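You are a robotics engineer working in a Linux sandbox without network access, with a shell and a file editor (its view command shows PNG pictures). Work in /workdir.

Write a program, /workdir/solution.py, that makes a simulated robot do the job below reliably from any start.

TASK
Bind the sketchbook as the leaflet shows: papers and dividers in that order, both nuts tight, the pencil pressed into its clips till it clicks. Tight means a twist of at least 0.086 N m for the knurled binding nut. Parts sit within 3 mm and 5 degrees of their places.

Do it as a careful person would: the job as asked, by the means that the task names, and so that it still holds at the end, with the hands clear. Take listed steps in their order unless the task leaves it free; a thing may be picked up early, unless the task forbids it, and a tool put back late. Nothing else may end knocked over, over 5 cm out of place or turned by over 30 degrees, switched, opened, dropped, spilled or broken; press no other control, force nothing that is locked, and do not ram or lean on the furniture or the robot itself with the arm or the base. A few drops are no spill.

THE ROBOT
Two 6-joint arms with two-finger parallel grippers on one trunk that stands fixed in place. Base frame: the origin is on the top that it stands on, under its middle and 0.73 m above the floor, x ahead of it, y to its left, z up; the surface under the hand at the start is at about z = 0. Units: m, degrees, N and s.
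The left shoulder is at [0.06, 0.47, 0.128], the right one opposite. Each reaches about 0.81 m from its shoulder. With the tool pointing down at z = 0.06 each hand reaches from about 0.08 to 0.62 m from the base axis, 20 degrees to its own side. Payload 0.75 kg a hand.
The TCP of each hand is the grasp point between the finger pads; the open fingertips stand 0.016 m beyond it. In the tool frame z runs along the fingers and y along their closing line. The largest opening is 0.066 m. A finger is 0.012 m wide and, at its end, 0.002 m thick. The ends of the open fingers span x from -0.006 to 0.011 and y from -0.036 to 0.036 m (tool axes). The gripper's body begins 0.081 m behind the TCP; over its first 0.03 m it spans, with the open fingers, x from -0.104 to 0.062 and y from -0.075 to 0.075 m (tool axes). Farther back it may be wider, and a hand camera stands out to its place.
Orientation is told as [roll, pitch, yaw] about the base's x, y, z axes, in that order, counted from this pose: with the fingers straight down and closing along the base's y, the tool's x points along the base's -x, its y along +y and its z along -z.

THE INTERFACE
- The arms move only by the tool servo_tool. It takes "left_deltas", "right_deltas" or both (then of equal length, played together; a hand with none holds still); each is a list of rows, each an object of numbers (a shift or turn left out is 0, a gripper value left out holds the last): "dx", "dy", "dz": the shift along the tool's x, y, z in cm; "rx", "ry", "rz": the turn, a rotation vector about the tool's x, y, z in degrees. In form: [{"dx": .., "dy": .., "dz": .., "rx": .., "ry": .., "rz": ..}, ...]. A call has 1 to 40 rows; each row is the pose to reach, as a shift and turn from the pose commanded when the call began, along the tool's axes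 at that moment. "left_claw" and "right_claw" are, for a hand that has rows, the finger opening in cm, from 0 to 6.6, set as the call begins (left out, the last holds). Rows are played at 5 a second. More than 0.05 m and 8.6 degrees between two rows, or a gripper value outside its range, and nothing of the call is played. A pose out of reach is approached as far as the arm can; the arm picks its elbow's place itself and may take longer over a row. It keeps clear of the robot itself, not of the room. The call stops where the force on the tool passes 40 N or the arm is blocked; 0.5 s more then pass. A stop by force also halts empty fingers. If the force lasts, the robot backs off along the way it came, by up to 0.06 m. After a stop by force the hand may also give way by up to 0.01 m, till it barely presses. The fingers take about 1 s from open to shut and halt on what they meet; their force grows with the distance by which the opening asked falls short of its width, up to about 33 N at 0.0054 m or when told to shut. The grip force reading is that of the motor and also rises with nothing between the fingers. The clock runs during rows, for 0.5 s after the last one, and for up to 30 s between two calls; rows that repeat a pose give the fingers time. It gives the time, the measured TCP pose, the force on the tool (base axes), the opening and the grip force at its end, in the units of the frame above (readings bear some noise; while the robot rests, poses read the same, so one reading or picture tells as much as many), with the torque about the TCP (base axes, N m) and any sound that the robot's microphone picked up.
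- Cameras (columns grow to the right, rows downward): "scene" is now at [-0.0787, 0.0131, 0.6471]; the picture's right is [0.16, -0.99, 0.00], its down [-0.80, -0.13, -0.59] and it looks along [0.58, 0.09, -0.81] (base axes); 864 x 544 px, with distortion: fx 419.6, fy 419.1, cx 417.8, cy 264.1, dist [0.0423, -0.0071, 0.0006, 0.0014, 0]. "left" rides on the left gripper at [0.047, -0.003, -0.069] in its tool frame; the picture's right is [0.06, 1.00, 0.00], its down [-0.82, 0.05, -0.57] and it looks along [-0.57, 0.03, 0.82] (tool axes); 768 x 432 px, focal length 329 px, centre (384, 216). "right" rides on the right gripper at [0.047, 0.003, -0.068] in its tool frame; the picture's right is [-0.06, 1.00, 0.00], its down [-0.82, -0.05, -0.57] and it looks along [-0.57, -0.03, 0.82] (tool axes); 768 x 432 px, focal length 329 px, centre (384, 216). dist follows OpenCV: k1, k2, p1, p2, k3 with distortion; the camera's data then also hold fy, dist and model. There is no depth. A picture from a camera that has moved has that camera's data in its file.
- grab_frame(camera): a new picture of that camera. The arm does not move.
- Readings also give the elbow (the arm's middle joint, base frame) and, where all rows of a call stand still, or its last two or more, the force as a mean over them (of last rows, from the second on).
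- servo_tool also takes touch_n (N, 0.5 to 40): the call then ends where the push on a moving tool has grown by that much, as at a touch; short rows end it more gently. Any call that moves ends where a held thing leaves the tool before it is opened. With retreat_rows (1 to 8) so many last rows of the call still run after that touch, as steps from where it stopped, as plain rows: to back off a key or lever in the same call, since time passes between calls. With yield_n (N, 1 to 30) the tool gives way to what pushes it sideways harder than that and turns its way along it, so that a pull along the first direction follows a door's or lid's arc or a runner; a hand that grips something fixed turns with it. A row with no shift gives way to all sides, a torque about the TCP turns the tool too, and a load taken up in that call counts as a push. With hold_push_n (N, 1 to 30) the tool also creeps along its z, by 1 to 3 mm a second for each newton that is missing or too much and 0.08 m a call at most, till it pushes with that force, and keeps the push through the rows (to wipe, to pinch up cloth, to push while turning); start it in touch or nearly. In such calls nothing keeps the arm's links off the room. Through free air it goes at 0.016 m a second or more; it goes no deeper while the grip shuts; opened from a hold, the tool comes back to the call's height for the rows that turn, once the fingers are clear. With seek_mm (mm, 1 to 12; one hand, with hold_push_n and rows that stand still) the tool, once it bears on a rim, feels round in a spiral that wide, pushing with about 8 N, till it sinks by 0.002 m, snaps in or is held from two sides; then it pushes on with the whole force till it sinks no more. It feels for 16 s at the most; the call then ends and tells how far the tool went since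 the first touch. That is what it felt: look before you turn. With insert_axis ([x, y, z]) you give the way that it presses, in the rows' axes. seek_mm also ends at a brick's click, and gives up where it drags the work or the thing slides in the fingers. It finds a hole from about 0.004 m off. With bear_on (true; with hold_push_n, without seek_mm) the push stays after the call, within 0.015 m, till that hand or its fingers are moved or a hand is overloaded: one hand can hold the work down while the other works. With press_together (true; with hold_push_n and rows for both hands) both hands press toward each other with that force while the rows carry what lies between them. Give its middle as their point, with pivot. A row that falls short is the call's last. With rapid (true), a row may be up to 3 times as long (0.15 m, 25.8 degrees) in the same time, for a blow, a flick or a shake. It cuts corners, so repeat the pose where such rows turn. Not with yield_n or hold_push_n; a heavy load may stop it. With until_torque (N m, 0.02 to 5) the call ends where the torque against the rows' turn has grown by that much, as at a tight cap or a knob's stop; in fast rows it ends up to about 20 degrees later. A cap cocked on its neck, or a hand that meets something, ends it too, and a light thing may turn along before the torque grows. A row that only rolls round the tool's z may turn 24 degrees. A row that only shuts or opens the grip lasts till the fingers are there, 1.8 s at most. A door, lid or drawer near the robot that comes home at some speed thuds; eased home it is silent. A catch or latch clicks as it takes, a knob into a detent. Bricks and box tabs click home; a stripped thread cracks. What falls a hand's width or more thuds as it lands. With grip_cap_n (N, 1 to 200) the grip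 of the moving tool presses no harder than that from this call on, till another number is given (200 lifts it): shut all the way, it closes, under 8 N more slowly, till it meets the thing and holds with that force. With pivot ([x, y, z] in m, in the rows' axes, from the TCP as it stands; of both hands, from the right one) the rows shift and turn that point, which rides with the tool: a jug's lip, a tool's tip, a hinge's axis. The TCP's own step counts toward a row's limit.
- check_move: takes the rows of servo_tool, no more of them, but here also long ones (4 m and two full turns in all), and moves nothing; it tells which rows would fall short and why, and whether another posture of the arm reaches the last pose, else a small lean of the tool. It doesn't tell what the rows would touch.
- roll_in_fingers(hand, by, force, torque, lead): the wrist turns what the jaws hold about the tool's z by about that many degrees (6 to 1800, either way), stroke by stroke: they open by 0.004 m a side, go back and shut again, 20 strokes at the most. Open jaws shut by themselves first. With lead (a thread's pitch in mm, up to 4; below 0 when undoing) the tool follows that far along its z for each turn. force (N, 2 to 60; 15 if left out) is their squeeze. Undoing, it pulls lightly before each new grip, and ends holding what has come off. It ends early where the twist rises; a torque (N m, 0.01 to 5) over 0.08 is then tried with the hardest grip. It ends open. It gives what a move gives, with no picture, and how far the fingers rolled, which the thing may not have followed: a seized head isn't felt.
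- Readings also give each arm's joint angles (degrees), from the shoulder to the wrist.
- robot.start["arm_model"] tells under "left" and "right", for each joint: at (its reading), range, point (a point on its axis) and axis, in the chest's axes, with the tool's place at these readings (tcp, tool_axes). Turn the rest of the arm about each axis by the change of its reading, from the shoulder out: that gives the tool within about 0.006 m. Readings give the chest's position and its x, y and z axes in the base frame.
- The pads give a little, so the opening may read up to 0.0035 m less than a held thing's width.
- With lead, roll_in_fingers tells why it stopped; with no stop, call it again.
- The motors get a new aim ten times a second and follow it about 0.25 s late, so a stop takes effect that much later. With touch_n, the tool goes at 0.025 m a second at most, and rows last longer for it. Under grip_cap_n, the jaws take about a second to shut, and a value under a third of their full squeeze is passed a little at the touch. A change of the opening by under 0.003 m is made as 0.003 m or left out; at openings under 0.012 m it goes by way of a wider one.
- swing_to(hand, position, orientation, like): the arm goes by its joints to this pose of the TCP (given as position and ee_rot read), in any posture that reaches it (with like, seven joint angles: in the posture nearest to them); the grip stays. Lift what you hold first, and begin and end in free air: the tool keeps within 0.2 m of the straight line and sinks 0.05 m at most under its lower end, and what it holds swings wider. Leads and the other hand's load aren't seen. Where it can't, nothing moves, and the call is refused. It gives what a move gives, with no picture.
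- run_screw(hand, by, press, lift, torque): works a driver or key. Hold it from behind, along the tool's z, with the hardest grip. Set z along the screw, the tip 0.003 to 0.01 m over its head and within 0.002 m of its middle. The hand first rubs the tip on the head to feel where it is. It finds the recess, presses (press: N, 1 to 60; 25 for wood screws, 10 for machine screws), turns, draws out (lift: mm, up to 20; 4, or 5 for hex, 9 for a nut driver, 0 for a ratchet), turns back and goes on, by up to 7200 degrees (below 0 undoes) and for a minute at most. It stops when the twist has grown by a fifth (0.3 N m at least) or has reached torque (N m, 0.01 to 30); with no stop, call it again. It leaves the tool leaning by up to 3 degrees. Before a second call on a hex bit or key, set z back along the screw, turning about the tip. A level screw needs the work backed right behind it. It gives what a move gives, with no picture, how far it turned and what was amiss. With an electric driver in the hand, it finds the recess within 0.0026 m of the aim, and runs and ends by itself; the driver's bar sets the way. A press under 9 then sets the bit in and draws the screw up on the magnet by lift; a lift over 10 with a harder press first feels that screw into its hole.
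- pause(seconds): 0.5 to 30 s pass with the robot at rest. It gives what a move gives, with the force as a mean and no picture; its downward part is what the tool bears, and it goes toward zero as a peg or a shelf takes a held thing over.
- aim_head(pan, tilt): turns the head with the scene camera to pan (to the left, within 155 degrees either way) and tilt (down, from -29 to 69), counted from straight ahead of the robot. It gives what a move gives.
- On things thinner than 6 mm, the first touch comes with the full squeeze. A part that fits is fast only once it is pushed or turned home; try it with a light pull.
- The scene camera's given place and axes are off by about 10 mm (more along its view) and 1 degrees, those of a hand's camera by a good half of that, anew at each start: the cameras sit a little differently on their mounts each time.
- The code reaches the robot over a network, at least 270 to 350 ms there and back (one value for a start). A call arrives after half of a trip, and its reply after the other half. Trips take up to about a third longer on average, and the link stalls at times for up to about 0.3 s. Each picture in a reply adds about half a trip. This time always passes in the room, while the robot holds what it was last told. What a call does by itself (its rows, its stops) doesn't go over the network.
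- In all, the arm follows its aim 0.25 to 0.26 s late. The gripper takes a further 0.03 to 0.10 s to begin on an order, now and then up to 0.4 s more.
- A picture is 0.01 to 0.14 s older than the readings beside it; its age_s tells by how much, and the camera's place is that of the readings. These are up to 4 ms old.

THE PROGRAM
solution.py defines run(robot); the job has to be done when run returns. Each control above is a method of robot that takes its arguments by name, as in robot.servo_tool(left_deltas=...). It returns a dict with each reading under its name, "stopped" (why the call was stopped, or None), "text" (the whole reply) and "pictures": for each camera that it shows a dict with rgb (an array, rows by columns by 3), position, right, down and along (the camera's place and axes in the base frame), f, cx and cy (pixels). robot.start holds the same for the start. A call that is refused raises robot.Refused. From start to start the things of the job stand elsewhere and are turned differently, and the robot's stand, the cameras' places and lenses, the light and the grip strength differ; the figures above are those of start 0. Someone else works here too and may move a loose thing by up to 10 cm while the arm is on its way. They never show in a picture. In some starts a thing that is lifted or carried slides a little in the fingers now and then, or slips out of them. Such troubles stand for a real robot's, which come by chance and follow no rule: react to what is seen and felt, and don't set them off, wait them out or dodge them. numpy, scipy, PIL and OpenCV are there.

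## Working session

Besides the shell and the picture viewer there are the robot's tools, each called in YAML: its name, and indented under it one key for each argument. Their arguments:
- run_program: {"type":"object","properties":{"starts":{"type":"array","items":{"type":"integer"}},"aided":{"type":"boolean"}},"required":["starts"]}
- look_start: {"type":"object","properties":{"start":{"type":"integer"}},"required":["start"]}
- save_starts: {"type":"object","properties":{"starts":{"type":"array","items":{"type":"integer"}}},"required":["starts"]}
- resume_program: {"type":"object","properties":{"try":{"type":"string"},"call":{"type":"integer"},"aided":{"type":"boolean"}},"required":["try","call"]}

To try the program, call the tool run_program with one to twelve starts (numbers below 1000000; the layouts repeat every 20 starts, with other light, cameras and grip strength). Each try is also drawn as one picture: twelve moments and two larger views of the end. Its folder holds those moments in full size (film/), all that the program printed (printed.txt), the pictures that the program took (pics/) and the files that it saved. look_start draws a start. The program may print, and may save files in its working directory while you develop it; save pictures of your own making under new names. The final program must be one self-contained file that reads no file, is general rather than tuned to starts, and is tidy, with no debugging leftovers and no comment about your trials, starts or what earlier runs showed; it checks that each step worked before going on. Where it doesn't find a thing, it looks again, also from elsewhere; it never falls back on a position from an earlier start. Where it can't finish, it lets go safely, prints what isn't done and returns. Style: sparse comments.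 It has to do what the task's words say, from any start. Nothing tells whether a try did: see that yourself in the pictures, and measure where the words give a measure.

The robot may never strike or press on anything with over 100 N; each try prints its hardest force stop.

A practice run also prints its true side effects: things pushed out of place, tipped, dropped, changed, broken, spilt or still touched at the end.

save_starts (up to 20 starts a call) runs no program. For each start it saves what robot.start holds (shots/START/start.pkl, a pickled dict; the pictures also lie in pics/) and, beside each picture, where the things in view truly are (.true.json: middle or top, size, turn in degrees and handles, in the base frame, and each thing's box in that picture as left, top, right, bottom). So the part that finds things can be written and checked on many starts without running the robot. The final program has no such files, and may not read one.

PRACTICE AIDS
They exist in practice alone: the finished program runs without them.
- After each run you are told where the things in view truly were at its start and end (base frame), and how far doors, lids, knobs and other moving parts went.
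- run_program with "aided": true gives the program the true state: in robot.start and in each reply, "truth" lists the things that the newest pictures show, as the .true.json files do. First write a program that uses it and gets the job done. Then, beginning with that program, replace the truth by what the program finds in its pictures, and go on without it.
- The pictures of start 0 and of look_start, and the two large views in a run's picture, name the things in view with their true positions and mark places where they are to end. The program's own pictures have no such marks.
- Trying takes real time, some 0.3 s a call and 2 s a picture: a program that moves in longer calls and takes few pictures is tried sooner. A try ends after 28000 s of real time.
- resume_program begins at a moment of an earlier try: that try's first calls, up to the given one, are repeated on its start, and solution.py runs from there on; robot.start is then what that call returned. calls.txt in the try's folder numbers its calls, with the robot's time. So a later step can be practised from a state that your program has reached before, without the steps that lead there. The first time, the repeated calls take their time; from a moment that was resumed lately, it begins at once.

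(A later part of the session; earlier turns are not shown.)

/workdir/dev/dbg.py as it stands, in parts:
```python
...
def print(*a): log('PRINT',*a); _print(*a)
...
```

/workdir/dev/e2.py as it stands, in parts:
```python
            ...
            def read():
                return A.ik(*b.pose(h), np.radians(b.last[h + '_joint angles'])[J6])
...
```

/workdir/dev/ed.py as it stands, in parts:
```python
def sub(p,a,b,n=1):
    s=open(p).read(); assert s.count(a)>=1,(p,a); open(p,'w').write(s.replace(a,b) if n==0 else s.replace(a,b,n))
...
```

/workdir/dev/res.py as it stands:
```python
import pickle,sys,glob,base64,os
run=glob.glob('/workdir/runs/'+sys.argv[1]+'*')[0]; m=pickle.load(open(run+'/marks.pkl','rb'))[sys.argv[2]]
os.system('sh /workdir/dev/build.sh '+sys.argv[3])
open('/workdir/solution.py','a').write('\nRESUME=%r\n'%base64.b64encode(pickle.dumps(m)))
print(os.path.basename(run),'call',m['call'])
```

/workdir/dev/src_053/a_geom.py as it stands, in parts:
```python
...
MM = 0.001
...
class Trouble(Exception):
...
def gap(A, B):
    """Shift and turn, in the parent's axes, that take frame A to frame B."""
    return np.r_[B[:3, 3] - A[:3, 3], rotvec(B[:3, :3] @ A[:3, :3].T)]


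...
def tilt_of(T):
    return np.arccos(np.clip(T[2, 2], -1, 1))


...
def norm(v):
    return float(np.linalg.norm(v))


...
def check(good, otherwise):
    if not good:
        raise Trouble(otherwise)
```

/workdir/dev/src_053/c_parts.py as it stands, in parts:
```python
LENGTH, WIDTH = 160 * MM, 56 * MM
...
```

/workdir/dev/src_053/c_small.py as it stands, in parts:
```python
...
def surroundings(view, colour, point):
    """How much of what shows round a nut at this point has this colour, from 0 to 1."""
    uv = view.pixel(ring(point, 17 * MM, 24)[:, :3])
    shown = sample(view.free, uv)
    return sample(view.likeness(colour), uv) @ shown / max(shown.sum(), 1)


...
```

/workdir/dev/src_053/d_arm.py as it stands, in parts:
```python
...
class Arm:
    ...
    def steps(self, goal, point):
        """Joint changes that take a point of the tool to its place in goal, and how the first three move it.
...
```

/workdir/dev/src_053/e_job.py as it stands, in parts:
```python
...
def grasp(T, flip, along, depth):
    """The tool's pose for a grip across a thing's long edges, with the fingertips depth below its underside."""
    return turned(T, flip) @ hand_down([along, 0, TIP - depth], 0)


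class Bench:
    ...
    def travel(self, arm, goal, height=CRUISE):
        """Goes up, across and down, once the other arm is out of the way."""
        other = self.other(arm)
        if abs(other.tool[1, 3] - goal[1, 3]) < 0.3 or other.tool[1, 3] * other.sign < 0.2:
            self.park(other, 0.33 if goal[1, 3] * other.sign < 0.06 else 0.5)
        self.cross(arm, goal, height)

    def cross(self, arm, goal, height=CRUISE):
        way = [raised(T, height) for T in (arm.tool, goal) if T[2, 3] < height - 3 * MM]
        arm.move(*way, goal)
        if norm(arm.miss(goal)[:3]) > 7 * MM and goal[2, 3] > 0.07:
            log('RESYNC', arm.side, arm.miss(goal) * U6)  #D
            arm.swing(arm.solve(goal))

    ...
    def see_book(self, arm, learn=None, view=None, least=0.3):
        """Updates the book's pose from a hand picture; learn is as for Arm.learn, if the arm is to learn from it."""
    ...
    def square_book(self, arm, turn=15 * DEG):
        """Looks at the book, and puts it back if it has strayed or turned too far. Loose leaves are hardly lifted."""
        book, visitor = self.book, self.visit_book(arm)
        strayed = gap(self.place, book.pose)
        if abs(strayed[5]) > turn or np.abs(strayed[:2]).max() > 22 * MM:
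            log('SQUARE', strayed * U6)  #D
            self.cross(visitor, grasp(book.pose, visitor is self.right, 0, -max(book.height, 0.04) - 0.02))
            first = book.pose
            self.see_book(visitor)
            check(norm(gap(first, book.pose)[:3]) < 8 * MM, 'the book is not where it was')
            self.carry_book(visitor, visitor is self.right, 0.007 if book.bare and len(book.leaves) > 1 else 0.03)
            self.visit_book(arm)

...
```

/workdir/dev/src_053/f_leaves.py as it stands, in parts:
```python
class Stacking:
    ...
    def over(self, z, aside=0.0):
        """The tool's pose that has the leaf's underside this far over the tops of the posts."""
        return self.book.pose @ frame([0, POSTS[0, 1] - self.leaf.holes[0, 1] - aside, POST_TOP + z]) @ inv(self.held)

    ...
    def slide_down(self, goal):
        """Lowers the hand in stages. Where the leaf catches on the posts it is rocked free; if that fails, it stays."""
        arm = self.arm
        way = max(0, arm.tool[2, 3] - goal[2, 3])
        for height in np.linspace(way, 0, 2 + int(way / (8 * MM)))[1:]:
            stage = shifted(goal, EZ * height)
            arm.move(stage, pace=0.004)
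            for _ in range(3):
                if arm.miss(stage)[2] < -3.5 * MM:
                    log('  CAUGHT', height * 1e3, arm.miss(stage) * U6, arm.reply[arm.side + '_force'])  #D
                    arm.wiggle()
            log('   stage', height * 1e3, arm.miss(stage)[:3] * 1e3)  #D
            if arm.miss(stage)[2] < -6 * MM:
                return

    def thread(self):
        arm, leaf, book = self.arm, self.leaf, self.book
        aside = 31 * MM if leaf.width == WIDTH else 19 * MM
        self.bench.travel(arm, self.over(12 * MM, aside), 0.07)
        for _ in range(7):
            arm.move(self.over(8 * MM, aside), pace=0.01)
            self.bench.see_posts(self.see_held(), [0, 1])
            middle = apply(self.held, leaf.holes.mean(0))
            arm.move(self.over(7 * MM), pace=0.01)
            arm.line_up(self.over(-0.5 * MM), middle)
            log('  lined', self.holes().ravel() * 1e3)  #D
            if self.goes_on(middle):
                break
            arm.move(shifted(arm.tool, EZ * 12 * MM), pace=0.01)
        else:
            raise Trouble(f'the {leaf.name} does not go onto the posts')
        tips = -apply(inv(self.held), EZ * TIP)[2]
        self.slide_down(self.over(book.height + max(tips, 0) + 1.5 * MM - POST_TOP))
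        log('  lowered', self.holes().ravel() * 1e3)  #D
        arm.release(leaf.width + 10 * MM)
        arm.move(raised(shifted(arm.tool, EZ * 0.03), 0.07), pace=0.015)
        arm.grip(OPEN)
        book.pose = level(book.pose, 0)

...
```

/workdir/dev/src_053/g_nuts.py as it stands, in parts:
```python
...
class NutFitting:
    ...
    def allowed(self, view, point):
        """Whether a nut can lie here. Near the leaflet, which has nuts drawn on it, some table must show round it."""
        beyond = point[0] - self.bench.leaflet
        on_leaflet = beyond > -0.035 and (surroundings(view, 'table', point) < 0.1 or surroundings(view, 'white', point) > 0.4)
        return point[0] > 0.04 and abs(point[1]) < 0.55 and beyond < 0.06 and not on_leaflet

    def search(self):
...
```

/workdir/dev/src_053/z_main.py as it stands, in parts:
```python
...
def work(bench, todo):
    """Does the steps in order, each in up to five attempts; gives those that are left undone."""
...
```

View /workdir/runs/053_start103/film.png

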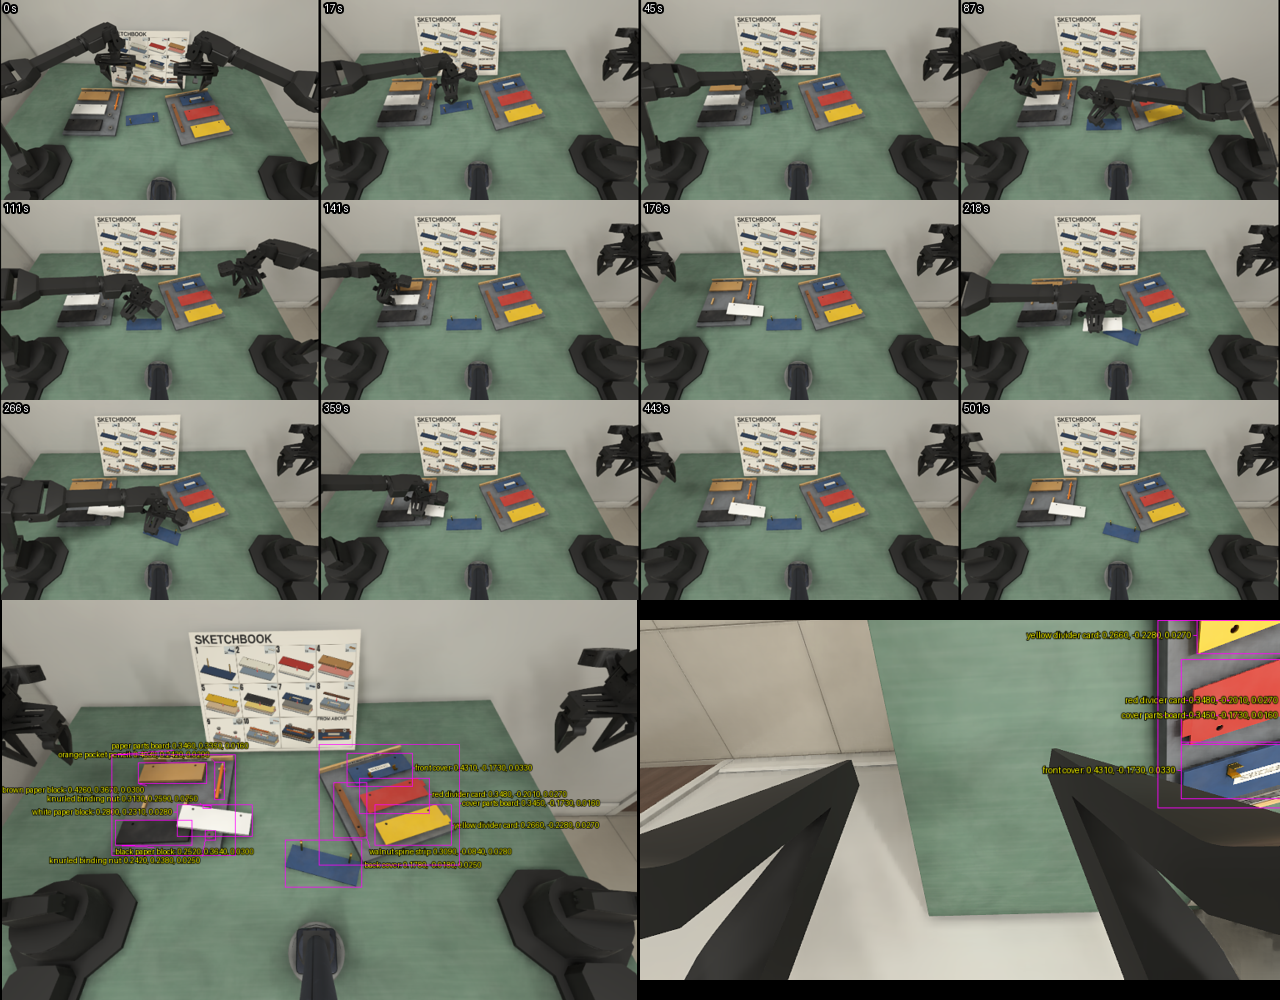

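```bash
cd /workdir && grep -n "def raised" -A3 src/a_geom.py; grep -n "def tilt_of" -A3 src/a_geom.py; python - <<'E'
exec(open('dev/ed.py').read())
sub('src/f_leaves.py',"""        self.bench.travel(arm, self.over(12 * MM, aside), 0.07)
""","""        droop = LENGTH * np.sin(tilt_of(leaf.pose))
        self.bench.travel(arm, self.over(12 * MM, aside), 0.07 + droop)
""")
sub('src/e_job.py',"""            self.cross(visitor, grasp(book.pose, visitor is self.right, 0, -max(book.height, 0.04) - 0.02))
            first = book.pose
            self.see_book(visitor)
            check(norm(gap(first, book.pose)[:3]) < 8 * MM, 'the book is not where it was')
""","""            for _ in range(3):
                self.cross(visitor, grasp(book.pose, visitor is self.right, 0, -max(book.height, 0.04) - 0.02))
                before = book.pose
                self.see_book(visitor)
                if norm(gap(before, book.pose)[:3]) < 8 * MM:
                    break
            else:
                raise Trouble('the book does not lie still')
""")
sub('src/g_nuts.py',"""        on_leaflet = beyond > -0.035 and (surroundings(view, 'table', point) < 0.1 or surroundings(view, 'white', point) > 0.4)
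        return point[0] > 0.04 and abs(point[1]) < 0.55 and beyond < 0.06 and not on_leaflet
""","""        on_paper = surroundings(view, 'table', point) < 0.1 or surroundings(view, 'white', point) > 0.4
        return point[0] > 0.04 and abs(point[1]) < 0.55 and beyond < (-0.035 if on_paper else 0.06)
""")
E
echo; grep -n -B14 -A6 "PRINT tightening the left" runs/053_start108/log.txt | cut -c1-200; echo; grep -n -B6 -A8 "PRINT stacking the spine" runs/053_start100/log.txt | cut -c1-200; echo; grep -h "SLID\|CAUGHT\|SQUARE\|RESYNC" runs/053_*/log.txt | cut -c1-160; tail -qn1 runs/053_*/log.txt
```

```text
95:def raised(T, z):
96-    return shifted(T, EZ * max(0, z - T[2, 3]))
97-
98-
62:def tilt_of(T):
63-    return np.arccos(np.clip(T[2, 2], -1, 1))
64-
65-

232-1066 30.0m #107 book 0.72 0.80 [-0.60 1.38 0.04 -0.02 0.03 -0.42] [0.07 0.08 0.16 -0.98 0.50 0.28]
233-1081 30.1m #107   holder [0.46 1.46 0.33 0.23 -0.16 -0.01]
234-1091 30.2m #107   nut on 0.70 0.83 [174.1 83.8 47.8]
235-1106 30.7m #108   nut on 0.64 0.87 [173.9 83.2 48.9]
236-1106 30.7m #109     off [-4.43 -0.08 1.26]
237-1110 31.6m #109     spun 0.04 -0.08 19.50 30.90 [175.2 87.2 57.1] []
238-1114 32.3m #109     spun 0.17 -0.15 19.50 30.80 [176.1 85.3 57.5] []
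239-1114 32.3m #109     net -0.00 0.04 True
240-1116 33.2m #109   nut on 0.61 0.97 [171.6 86.2 48.3]
241-1116 33.2m #110     off [-4.61 2.01 1.46]
242-1121 34.4m #110     spun 0.24 -0.23 19.90 30.90 [174.8 89.6 57.3] []
243-1123 34.9m #110     spun 0.04 -0.14 19.50 30.60 [177.3 89.5 58.1] []
244-1123 34.9m #110     net 0.20 0.04 True
245-1125 35.5m #110   nut on 0.48 0.83 [171.4 86.7 48.1]
246:1125 35.5m #111 PRINT tightening the left nut: the nut is not between the fingers
247-1159 36.5m #112 book 0.73 0.75 [1.96 1.25 -0.58 -0.05 -0.63 2.14] [0.07 0.08 0.16 -0.98 0.50 0.28]
248-1173 36.6m #112   holder [-0.45 1.14 -1.34 0.23 0.23 -0.03]
249-1185 36.7m #112   nut on 0.66 0.73 [172.9 85.3 48.4]
250-1196 37.2m #113   nut on 0.63 0.95 [173.1 86.1 48.0]
251-1196 37.2m #114     off [-0.31 1.39 -0.01]
252-1199 37.8m #114     spun 0.28 -0.24 19.50 31.20 [174.7 85.8 59.3] []

141- 551 12.2m #61    stage 0.00 [-0.87 -1.06 -1.62]
142- 551 12.2m #61   lowered [-1.15 1.05 -11.4 -1.16 0.82 -12.3]
143- 558 12.4m #61   lies 0.92 0.80 [-0.88 0.50 0.43 -0.88 0.07 0.71] 0.58
144- 558 12.4m #62 MARK stacking the front cover call 297
145- 558 12.4m #62 spot spine strip 0.46 [455.0 190.0 30.0] -172.00
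146- 572 12.5m #62 spine strip 0.16 0.86 [138.4 49.8 -27.0 3.07 -1.57 0.89] -1.01
147: 572 12.5m #63 PRINT stacking the spine strip: the spine strip is not where it was
148- 597 12.8m #63 leaflet 542.00
149- 597 12.8m #64 spot spine strip 0.76 [372.5 -130.0 30.0] -180.00
150- 607 12.9m #65 book 0.89 0.89 [0.86 2.88 0.61 0.30 0.06 -0.40] [-1.27 0.07 -0.10 -2.35 -3.39 -5.33]
151- 614 13.0m #65 leaflet 542.00
152- 614 13.0m #66 spot spine strip 0.75 [372.5 -130.0 30.0] -180.00
153- 621 13.1m #66 spine strip 0.87 0.75 [16.1 0.24 -8.00 0.00 0.00 2.95] 18.00
154- 624 13.2m #67 spine strip 0.89 0.86 [4.22 0.10 -15.0 0.30 0.26 0.14] 3.01
155- 627 13.2m #68 spine strip 0.87 0.84 [-3.47 -0.09 15.0 -0.30 -0.26 -0.03] 18.00

1092 31.6m #113 SQUARE [-0.65 17.4 0.00 0.00 0.00 -10.8]
1404 61.4m #123 SQUARE [20.0 34.0 0.00 0.00 0.00 4.25]
 260  3.1m #26 SQUARE [-36.8 -56.1 0.00 0.00 0.00 -21.9]
 298  3.6m #30 SQUARE [-46.3 -79.8 0.00 0.00 0.00 -21.9]
 406  5.1m #40 SQUARE [-31.7 -71.1 0.00 0.00 0.00 -16.2]
 446  9.5m #51   CAUGHT 0.00 [-0.79 -0.65 -4.36 -0.12 0.35 -0.33] [5.60 14.7 14.4]
 201  2.9m #25   CAUGHT 19.53 [-1.36 -4.16 -5.17 -1.08 0.40 -0.22] [1.10 5.20 9.30]
1029 28.6m #105 SQUARE [4.92 3.46 0.00 0.00 0.00 -7.11]
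 542 11.4m #56   CAUGHT 0.00 [1.02 -1.96 -6.57 -0.92 0.10 -0.08] [6.90 23.1 1.20]
 544 11.9m #56   CAUGHT 0.00 [2.21 -1.99 -6.48 -1.02 -0.01 -0.27] [2.20 10.8 -1.60]
 547 12.5m #56   CAUGHT 0.00 [1.89 -2.78 -6.26 -1.32 0.07 -0.26] [4.10 15.8 -1.10]
1039 26.7m #110 SQUARE [-6.21 9.63 0.00 0.00 0.00 -8.18]
wall Tue Dec 29 23:26:32 2026 Wed Dec 30 00:43:30 2026
wall Tue Dec 29 23:26:56 2026 Wed Dec 30 00:30:33 2026
wall Tue Dec 29 23:26:32 2026 Wed Dec 30 00:28:43 2026
wall Tue Dec 29 23:26:42 2026 Tue Dec 29 23:33:09 2026
wall Tue Dec 29 23:26:55 2026 Wed Dec 30 00:42:08 2026
wall Tue Dec 29 23:26:42 2026 Wed Dec 30 00:25:50 2026
wall Tue Dec 29 23:26:43 2026 Wed Dec 30 00:30:17 2026
wall Tue Dec 29 23:26:32 2026 Wed Dec 30 00:35:03 2026
wall Tue Dec 29 23:26:32 2026 Wed Dec 30 00:37:53 2026
wall Tue Dec 29 23:26:56 2026 Wed Dec 30 00:33:52 2026
wall Tue Dec 29 23:26:41 2026 Wed Dec 30 00:27:34 2026
wall Tue Dec 29 23:26:52 2026 Wed Dec 30 00:27:28 2026
```

```bash
cd /workdir && ls -t dev/x*.py | head -3; cat $(ls -t dev/x*.py | head -1); cat dev/build.sh; grep -n "def mark" -A16 dev/*.py | grep -v "^dev/lib\|final_" | head -50
```

```text
dev/x13.py
dev/x12.py
dev/x11.py

def resumed(bench):
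    WALL[0]=10*60
    s=steps(bench)[1][1]; arm=s.arm=bench.left; leaf=s.leaf; book=bench.book
    for a in bench.arms: a.aim=np.array({'left': [1.2156393825977856, 0.28037581567713177, 1.7078189521106089, 0.04025399281962268, 1.0871706047185292, -0.3838387758209957], 'right': [-0.1362620916648373, -0.3968775440359596, 1.987563198853255, 0.02453677109065988, 1.539984882802495, -0.15067172204125487]}[a.side])
    book.pose=level(np.array([[0.009377085607811197, 0.9999535997626464, 0.0022064875318041004, 0.2063895364528416], [-0.9999552001347863, 0.009374205014619405, 0.0013122514024835749, 0.055050228408129974], [0.0012915064472217308, -0.002218693775200115, 0.9999967046990845, 0.0006174180857128679], [0.0, 0.0, 0.0, 1.0]]),0); s.held=inv(arm.tool)@np.array([[0.014137453030825508, 0.9998995289337576, 0.0010317266359261912, 0.20686045265068426], [-0.9998438687709087, 0.014147590007722382, -0.010586962652117653, 0.05568061520532519], [-0.010600495414136872, -0.0008818928639446033, 0.9999434242805696, 0.046719928207533463], [0.0, 0.0, 0.0, 1.0]])
    if 0:
        s.see_held(); log('holes',s.holes().ravel()*1e3)
        s.slide_down(s.over(book.height+1.5*MM-POST_TOP)); log('lowered',s.holes().ravel()*1e3); s.see_held(); log('holes',s.holes().ravel()*1e3)
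        arm.release(leaf.width + 10 * MM); arm.move(raised(shifted(arm.tool, EZ * 0.03), 0.07), pace=0.015); arm.grip(OPEN)
    log('right?',s.lies_right())
    bench.survey(); bench.spot(leaf,RISER)
cd /workdir; cat src/*.py dev/dbg.py $1 > solution.py; python -c "import ast;ast.parse(open('solution.py').read())"
dev/dbg.py:63:def mark(job,name):
dev/dbg.py-64-    DUMPED.clear(); MARKS[name]=dict(call=CALLS[0],state=dump(job),truth=dict(TRUTH)); log('MARK',name,'call',CALLS[0])
dev/dbg.py-65-def run(robot):
dev/dbg.py-66-    global T0; robot.start; T0=time.time()
dev/dbg.py-67-    robot=Proxy(robot)
dev/dbg.py-68-    try:
dev/dbg.py-69-        if RESUME:
dev/dbg.py-70-            import base64; m=pickle.loads(base64.b64decode(RESUME)); CALLS[0]=m['call']; TRUTH.update(m['truth'])
dev/dbg.py-71-            job=CLOCK[0]=load(m['state'],robot,{})
dev/dbg.py-72-            for a in job.arms: a.heard=''; a.take(robot.start)
dev/dbg.py-73-            if 'bare' in job.book.__dict__: b=job.book.__dict__.pop('bare'); job.book.nuts={k:0.0528 for k in (0,1) if k not in b}
dev/dbg.py-74-            resumed(job)
dev/dbg.py-75-        else: _run(robot)
dev/dbg.py-76-    except BaseException:
dev/dbg.py-77-        import traceback; LOG.append(traceback.format_exc()); raise
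dev/dbg.py-78-    finally:
dev/dbg.py-79-        open('times.txt','w').write('\n'.join(TIMES)+'\n'); LOG.append('wall %s %s'%(time.ctime(T0),time.ctime()))
--
```

```bash
cd /workdir && cat > dev/x14.py <<'E'

def resumed(bench):
    WALL[0]=14*60
    print('undone', [n for n,_ in work(bench, steps(bench)[1:2])])
E
python dev/res.py 053_start103 "laying out the back cover" dev/x14.py
```

```text
053_start103 call 54
```

resume_program:
  try: "053_start103"
  call: 54

```text
start 103: the program ran to its end; ended at 251 s after 61 calls; force stops 0; side effects: none; picture: runs/054_start103/film.png
truly, at the start (base frame, m): back cover middle [0.312, 0.102, 0.025], turned 101.0 degrees; white paper block middle [0.339, 0.365, 0.03], turned -89.0 degrees; red divider card middle [0.346, -0.19, 0.027], turned -74.0 degrees; brown paper block middle [0.426, 0.367, 0.03], turned -89.0 degrees; yellow divider card middle [0.263, -0.213, 0.027], turned -74.0 degrees; black paper block middle [0.252, 0.363, 0.03], turned -89.0 degrees; front cover middle [0.43, -0.167, 0.033], turned -74.0 degrees; walnut spine strip middle [0.314, -0.07, 0.028], turned 16.0 degrees; knurled binding nut middle [0.243, 0.238, 0.025], turned -89.0 degrees; knurled binding nut middle [0.312, 0.259, 0.025], turned 79.0 degrees; orange pocket pencil middle [0.403, 0.242, 0.029], turned 1.0 degrees; cover parts board middle [0.344, -0.16, 0.016], turned -74.0 degrees; paper parts board middle [0.346, 0.335, 0.016], turned -89.0 degrees; leaflet middle [0.619, 0.09, 0.133], turned -90.0 degrees
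truly, at the end (base frame, m): back cover middle [0.218, 0.061, 0.025], turned -90.0 degrees; white paper block middle [0.219, 0.062, 0.008], turned -90.0 degrees; red divider card middle [0.346, -0.19, 0.027], turned -74.0 degrees; yellow divider card middle [0.263, -0.213, 0.027], turned -74.0 degrees; black paper block middle [0.252, 0.363, 0.03], turned -89.0 degrees; front cover middle [0.43, -0.167, 0.033], turned -74.0 degrees; walnut spine strip middle [0.314, -0.07, 0.028], turned 16.0 degrees; knurled binding nut middle [0.242, 0.238, 0.025], turned -91.0 degrees; knurled binding nut middle [0.312, 0.259, 0.025], turned 78.0 degrees; paper parts board middle [0.346, 0.335, 0.016], turned -89.0 degrees; cover parts board middle [0.344, -0.16, 0.016], turned -74.0 degrees; leaflet middle [0.619, 0.09, 0.133], turned -90.0 degrees
stacking the white block: the left arm was stopped: stopped in row 12 (left hand): the held thing left the tool; the commanded pose is now the measured one
undone []
```

```bash
cd /workdir && cut -c1-170 runs/054_start103/log.txt; python dev/final.py && cp solution.py dev/final_055.py && rm -rf dev/src_055 && cp -r src dev/src_055 && diff dev/final_053.py solution.py; grep -n "log(\|keep(\|#D\|open(\|truth" solution.py | head
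```

```text
 127  0.0m #0 spot white block 0.84 [320.0 352.5 34.0] -88.00
 133  0.1m #0 white block 0.94 1.00 [8.20 12.9 0.00 0.00 0.00 -1.21] 26.00
 136  0.1m #1 white block 0.83 1.00 [-0.32 -1.18 0.00 0.00 0.00 -0.04] 26.00
 148  0.2m #2 at [0.23 -0.50 0.46 -0.47 0.12 0.58]
 149  0.2m #2   seized white block 55.10 22.20
 153  0.3m #2 STOP stopped in row 12 (left hand): the held thing left the tool; the commanded pose is now the measured one
 153  0.3m #2 PRINT stacking the white block: the left arm was stopped: stopped in row 12 (left hand): the held thing left the tool; the commanded pose is now the measure
 169  0.4m #2   lies 0.62 -0.95 [-0.19 0.32 -5.12 -0.25 1.12 -1.36] 0.71
 177  0.5m #3 leaflet 508.00
 177  0.6m #4 spot white block 0.79 [265.0 232.5 34.0] -100.00
 187  0.6m #5 book 0.90 0.86 [0.46 1.30 1.02 0.47 -0.48 0.02] [-0.00 0.16 -0.42 0.49 3.91 0.22]
 195  0.7m #5 leaflet 508.00
 195  0.8m #6 spot white block 0.79 [265.0 232.5 34.0] -100.00
 203  0.8m #6 white block 0.81 1.00 [5.10 7.74 1.92 12.9 -5.65 5.10] 27.92
 206  0.9m #7 white block 0.62 1.00 [-0.30 -1.73 0.02 -0.10 0.11 -0.05] 27.93
 214  0.9m #8 at [-0.06 1.17 0.09 0.24 -0.05 0.03]
 216  1.0m #8   seized white block 55.10 22.40
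 222  1.1m #8   held 1.00 [-0.09 -0.04 0.16 -0.05 0.01 -0.00]
 222  1.1m #9   posts [0.86 0.94] 0.89 [-0.38 -1.02 0.96 -0.12 -0.03 -0.29]
 228  1.2m #10   lined [0.82 0.61 3.67 0.81 0.51 4.82]
 230  1.2m #10   held 1.00 [0.04 0.01 0.18 -0.03 0.42 -0.05]
 230  1.2m #11   seen [0.02 -0.09 -3.27 0.02 0.05 -4.47]
 233  1.2m #11    stage 34.11 [-0.14 0.05 0.99]
 235  1.3m #11    stage 27.28 [0.38 0.14 1.16]
 237  1.3m #11    stage 20.46 [0.76 -0.85 2.36]
 238  1.3m #11    stage 13.64 [0.55 -0.73 1.66]
 240  1.3m #11    stage 6.82 [0.15 -0.41 0.30]
 242  1.4m #11    stage 0.00 [-0.45 -0.79 0.82]
 242  1.4m #11   lowered [-0.84 0.43 -45.2 -0.84 0.51 -45.5]
 251  1.5m #11   lies 0.95 0.97 [-1.62 1.20 2.15 -1.63 1.33 1.29] 0.70
 251  1.5m #12 MARK stacking the white block call 115
 251  1.5m #12 PRINT undone []
wall Wed Dec 30 01:19:13 2026 Wed Dec 30 01:20:41 2026
used once: []
unused in run_down {'again'}
unused in tighten {'again'}
unused in __call__ {'again'}
undefined: set()
1892 lines; longest 125 ; >125: 0
1184,1187c1184,1191
<             self.cross(visitor, grasp(book.pose, visitor is self.right, 0, -max(book.height, 0.04) - 0.02))
<             first = book.pose
<             self.see_book(visitor)
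<             check(norm(gap(first, book.pose)[:3]) < 8 * MM, 'the book is not where it was')
---
>             for _ in range(3):
>                 self.cross(visitor, grasp(book.pose, visitor is self.right, 0, -max(book.height, 0.04) - 0.02))
>                 before = book.pose
>                 self.see_book(visitor)
>                 if norm(gap(before, book.pose)[:3]) < 8 * MM:
>                     break
>             else:
>                 raise Trouble('the book does not lie still')
1312c1316,1317
<         self.bench.travel(arm, self.over(12 * MM, aside), 0.07)
---
>         droop = LENGTH * np.sin(tilt_of(leaf.pose))
>         self.bench.travel(arm, self.over(12 * MM, aside), 0.07 + droop)
1419,1420c1424,1425
<         on_leaflet = beyond > -0.035 and (surroundings(view, 'table', point) < 0.1 or surroundings(view, 'white', point) > 0.4)
<         return point[0] > 0.04 and abs(point[1]) < 0.55 and beyond < 0.06 and not on_leaflet
---
>         on_paper = surroundings(view, 'table', point) < 0.1 or surroundings(view, 'white', point) > 0.4
>         return point[0] > 0.04 and abs(point[1]) < 0.55 and beyond < (-0.035 if on_paper else 0.06)
104:# Colours are log(R/G), log(B/G) and log brightness, with the table top as the reference.
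137:        log = np.log(cv2.GaussianBlur(self.rgb, (0, 0), 1.0) + 6)
194:            log = np.log(cv2.GaussianBlur(self.rgb, (0, 0), 0.8) + 12)
```

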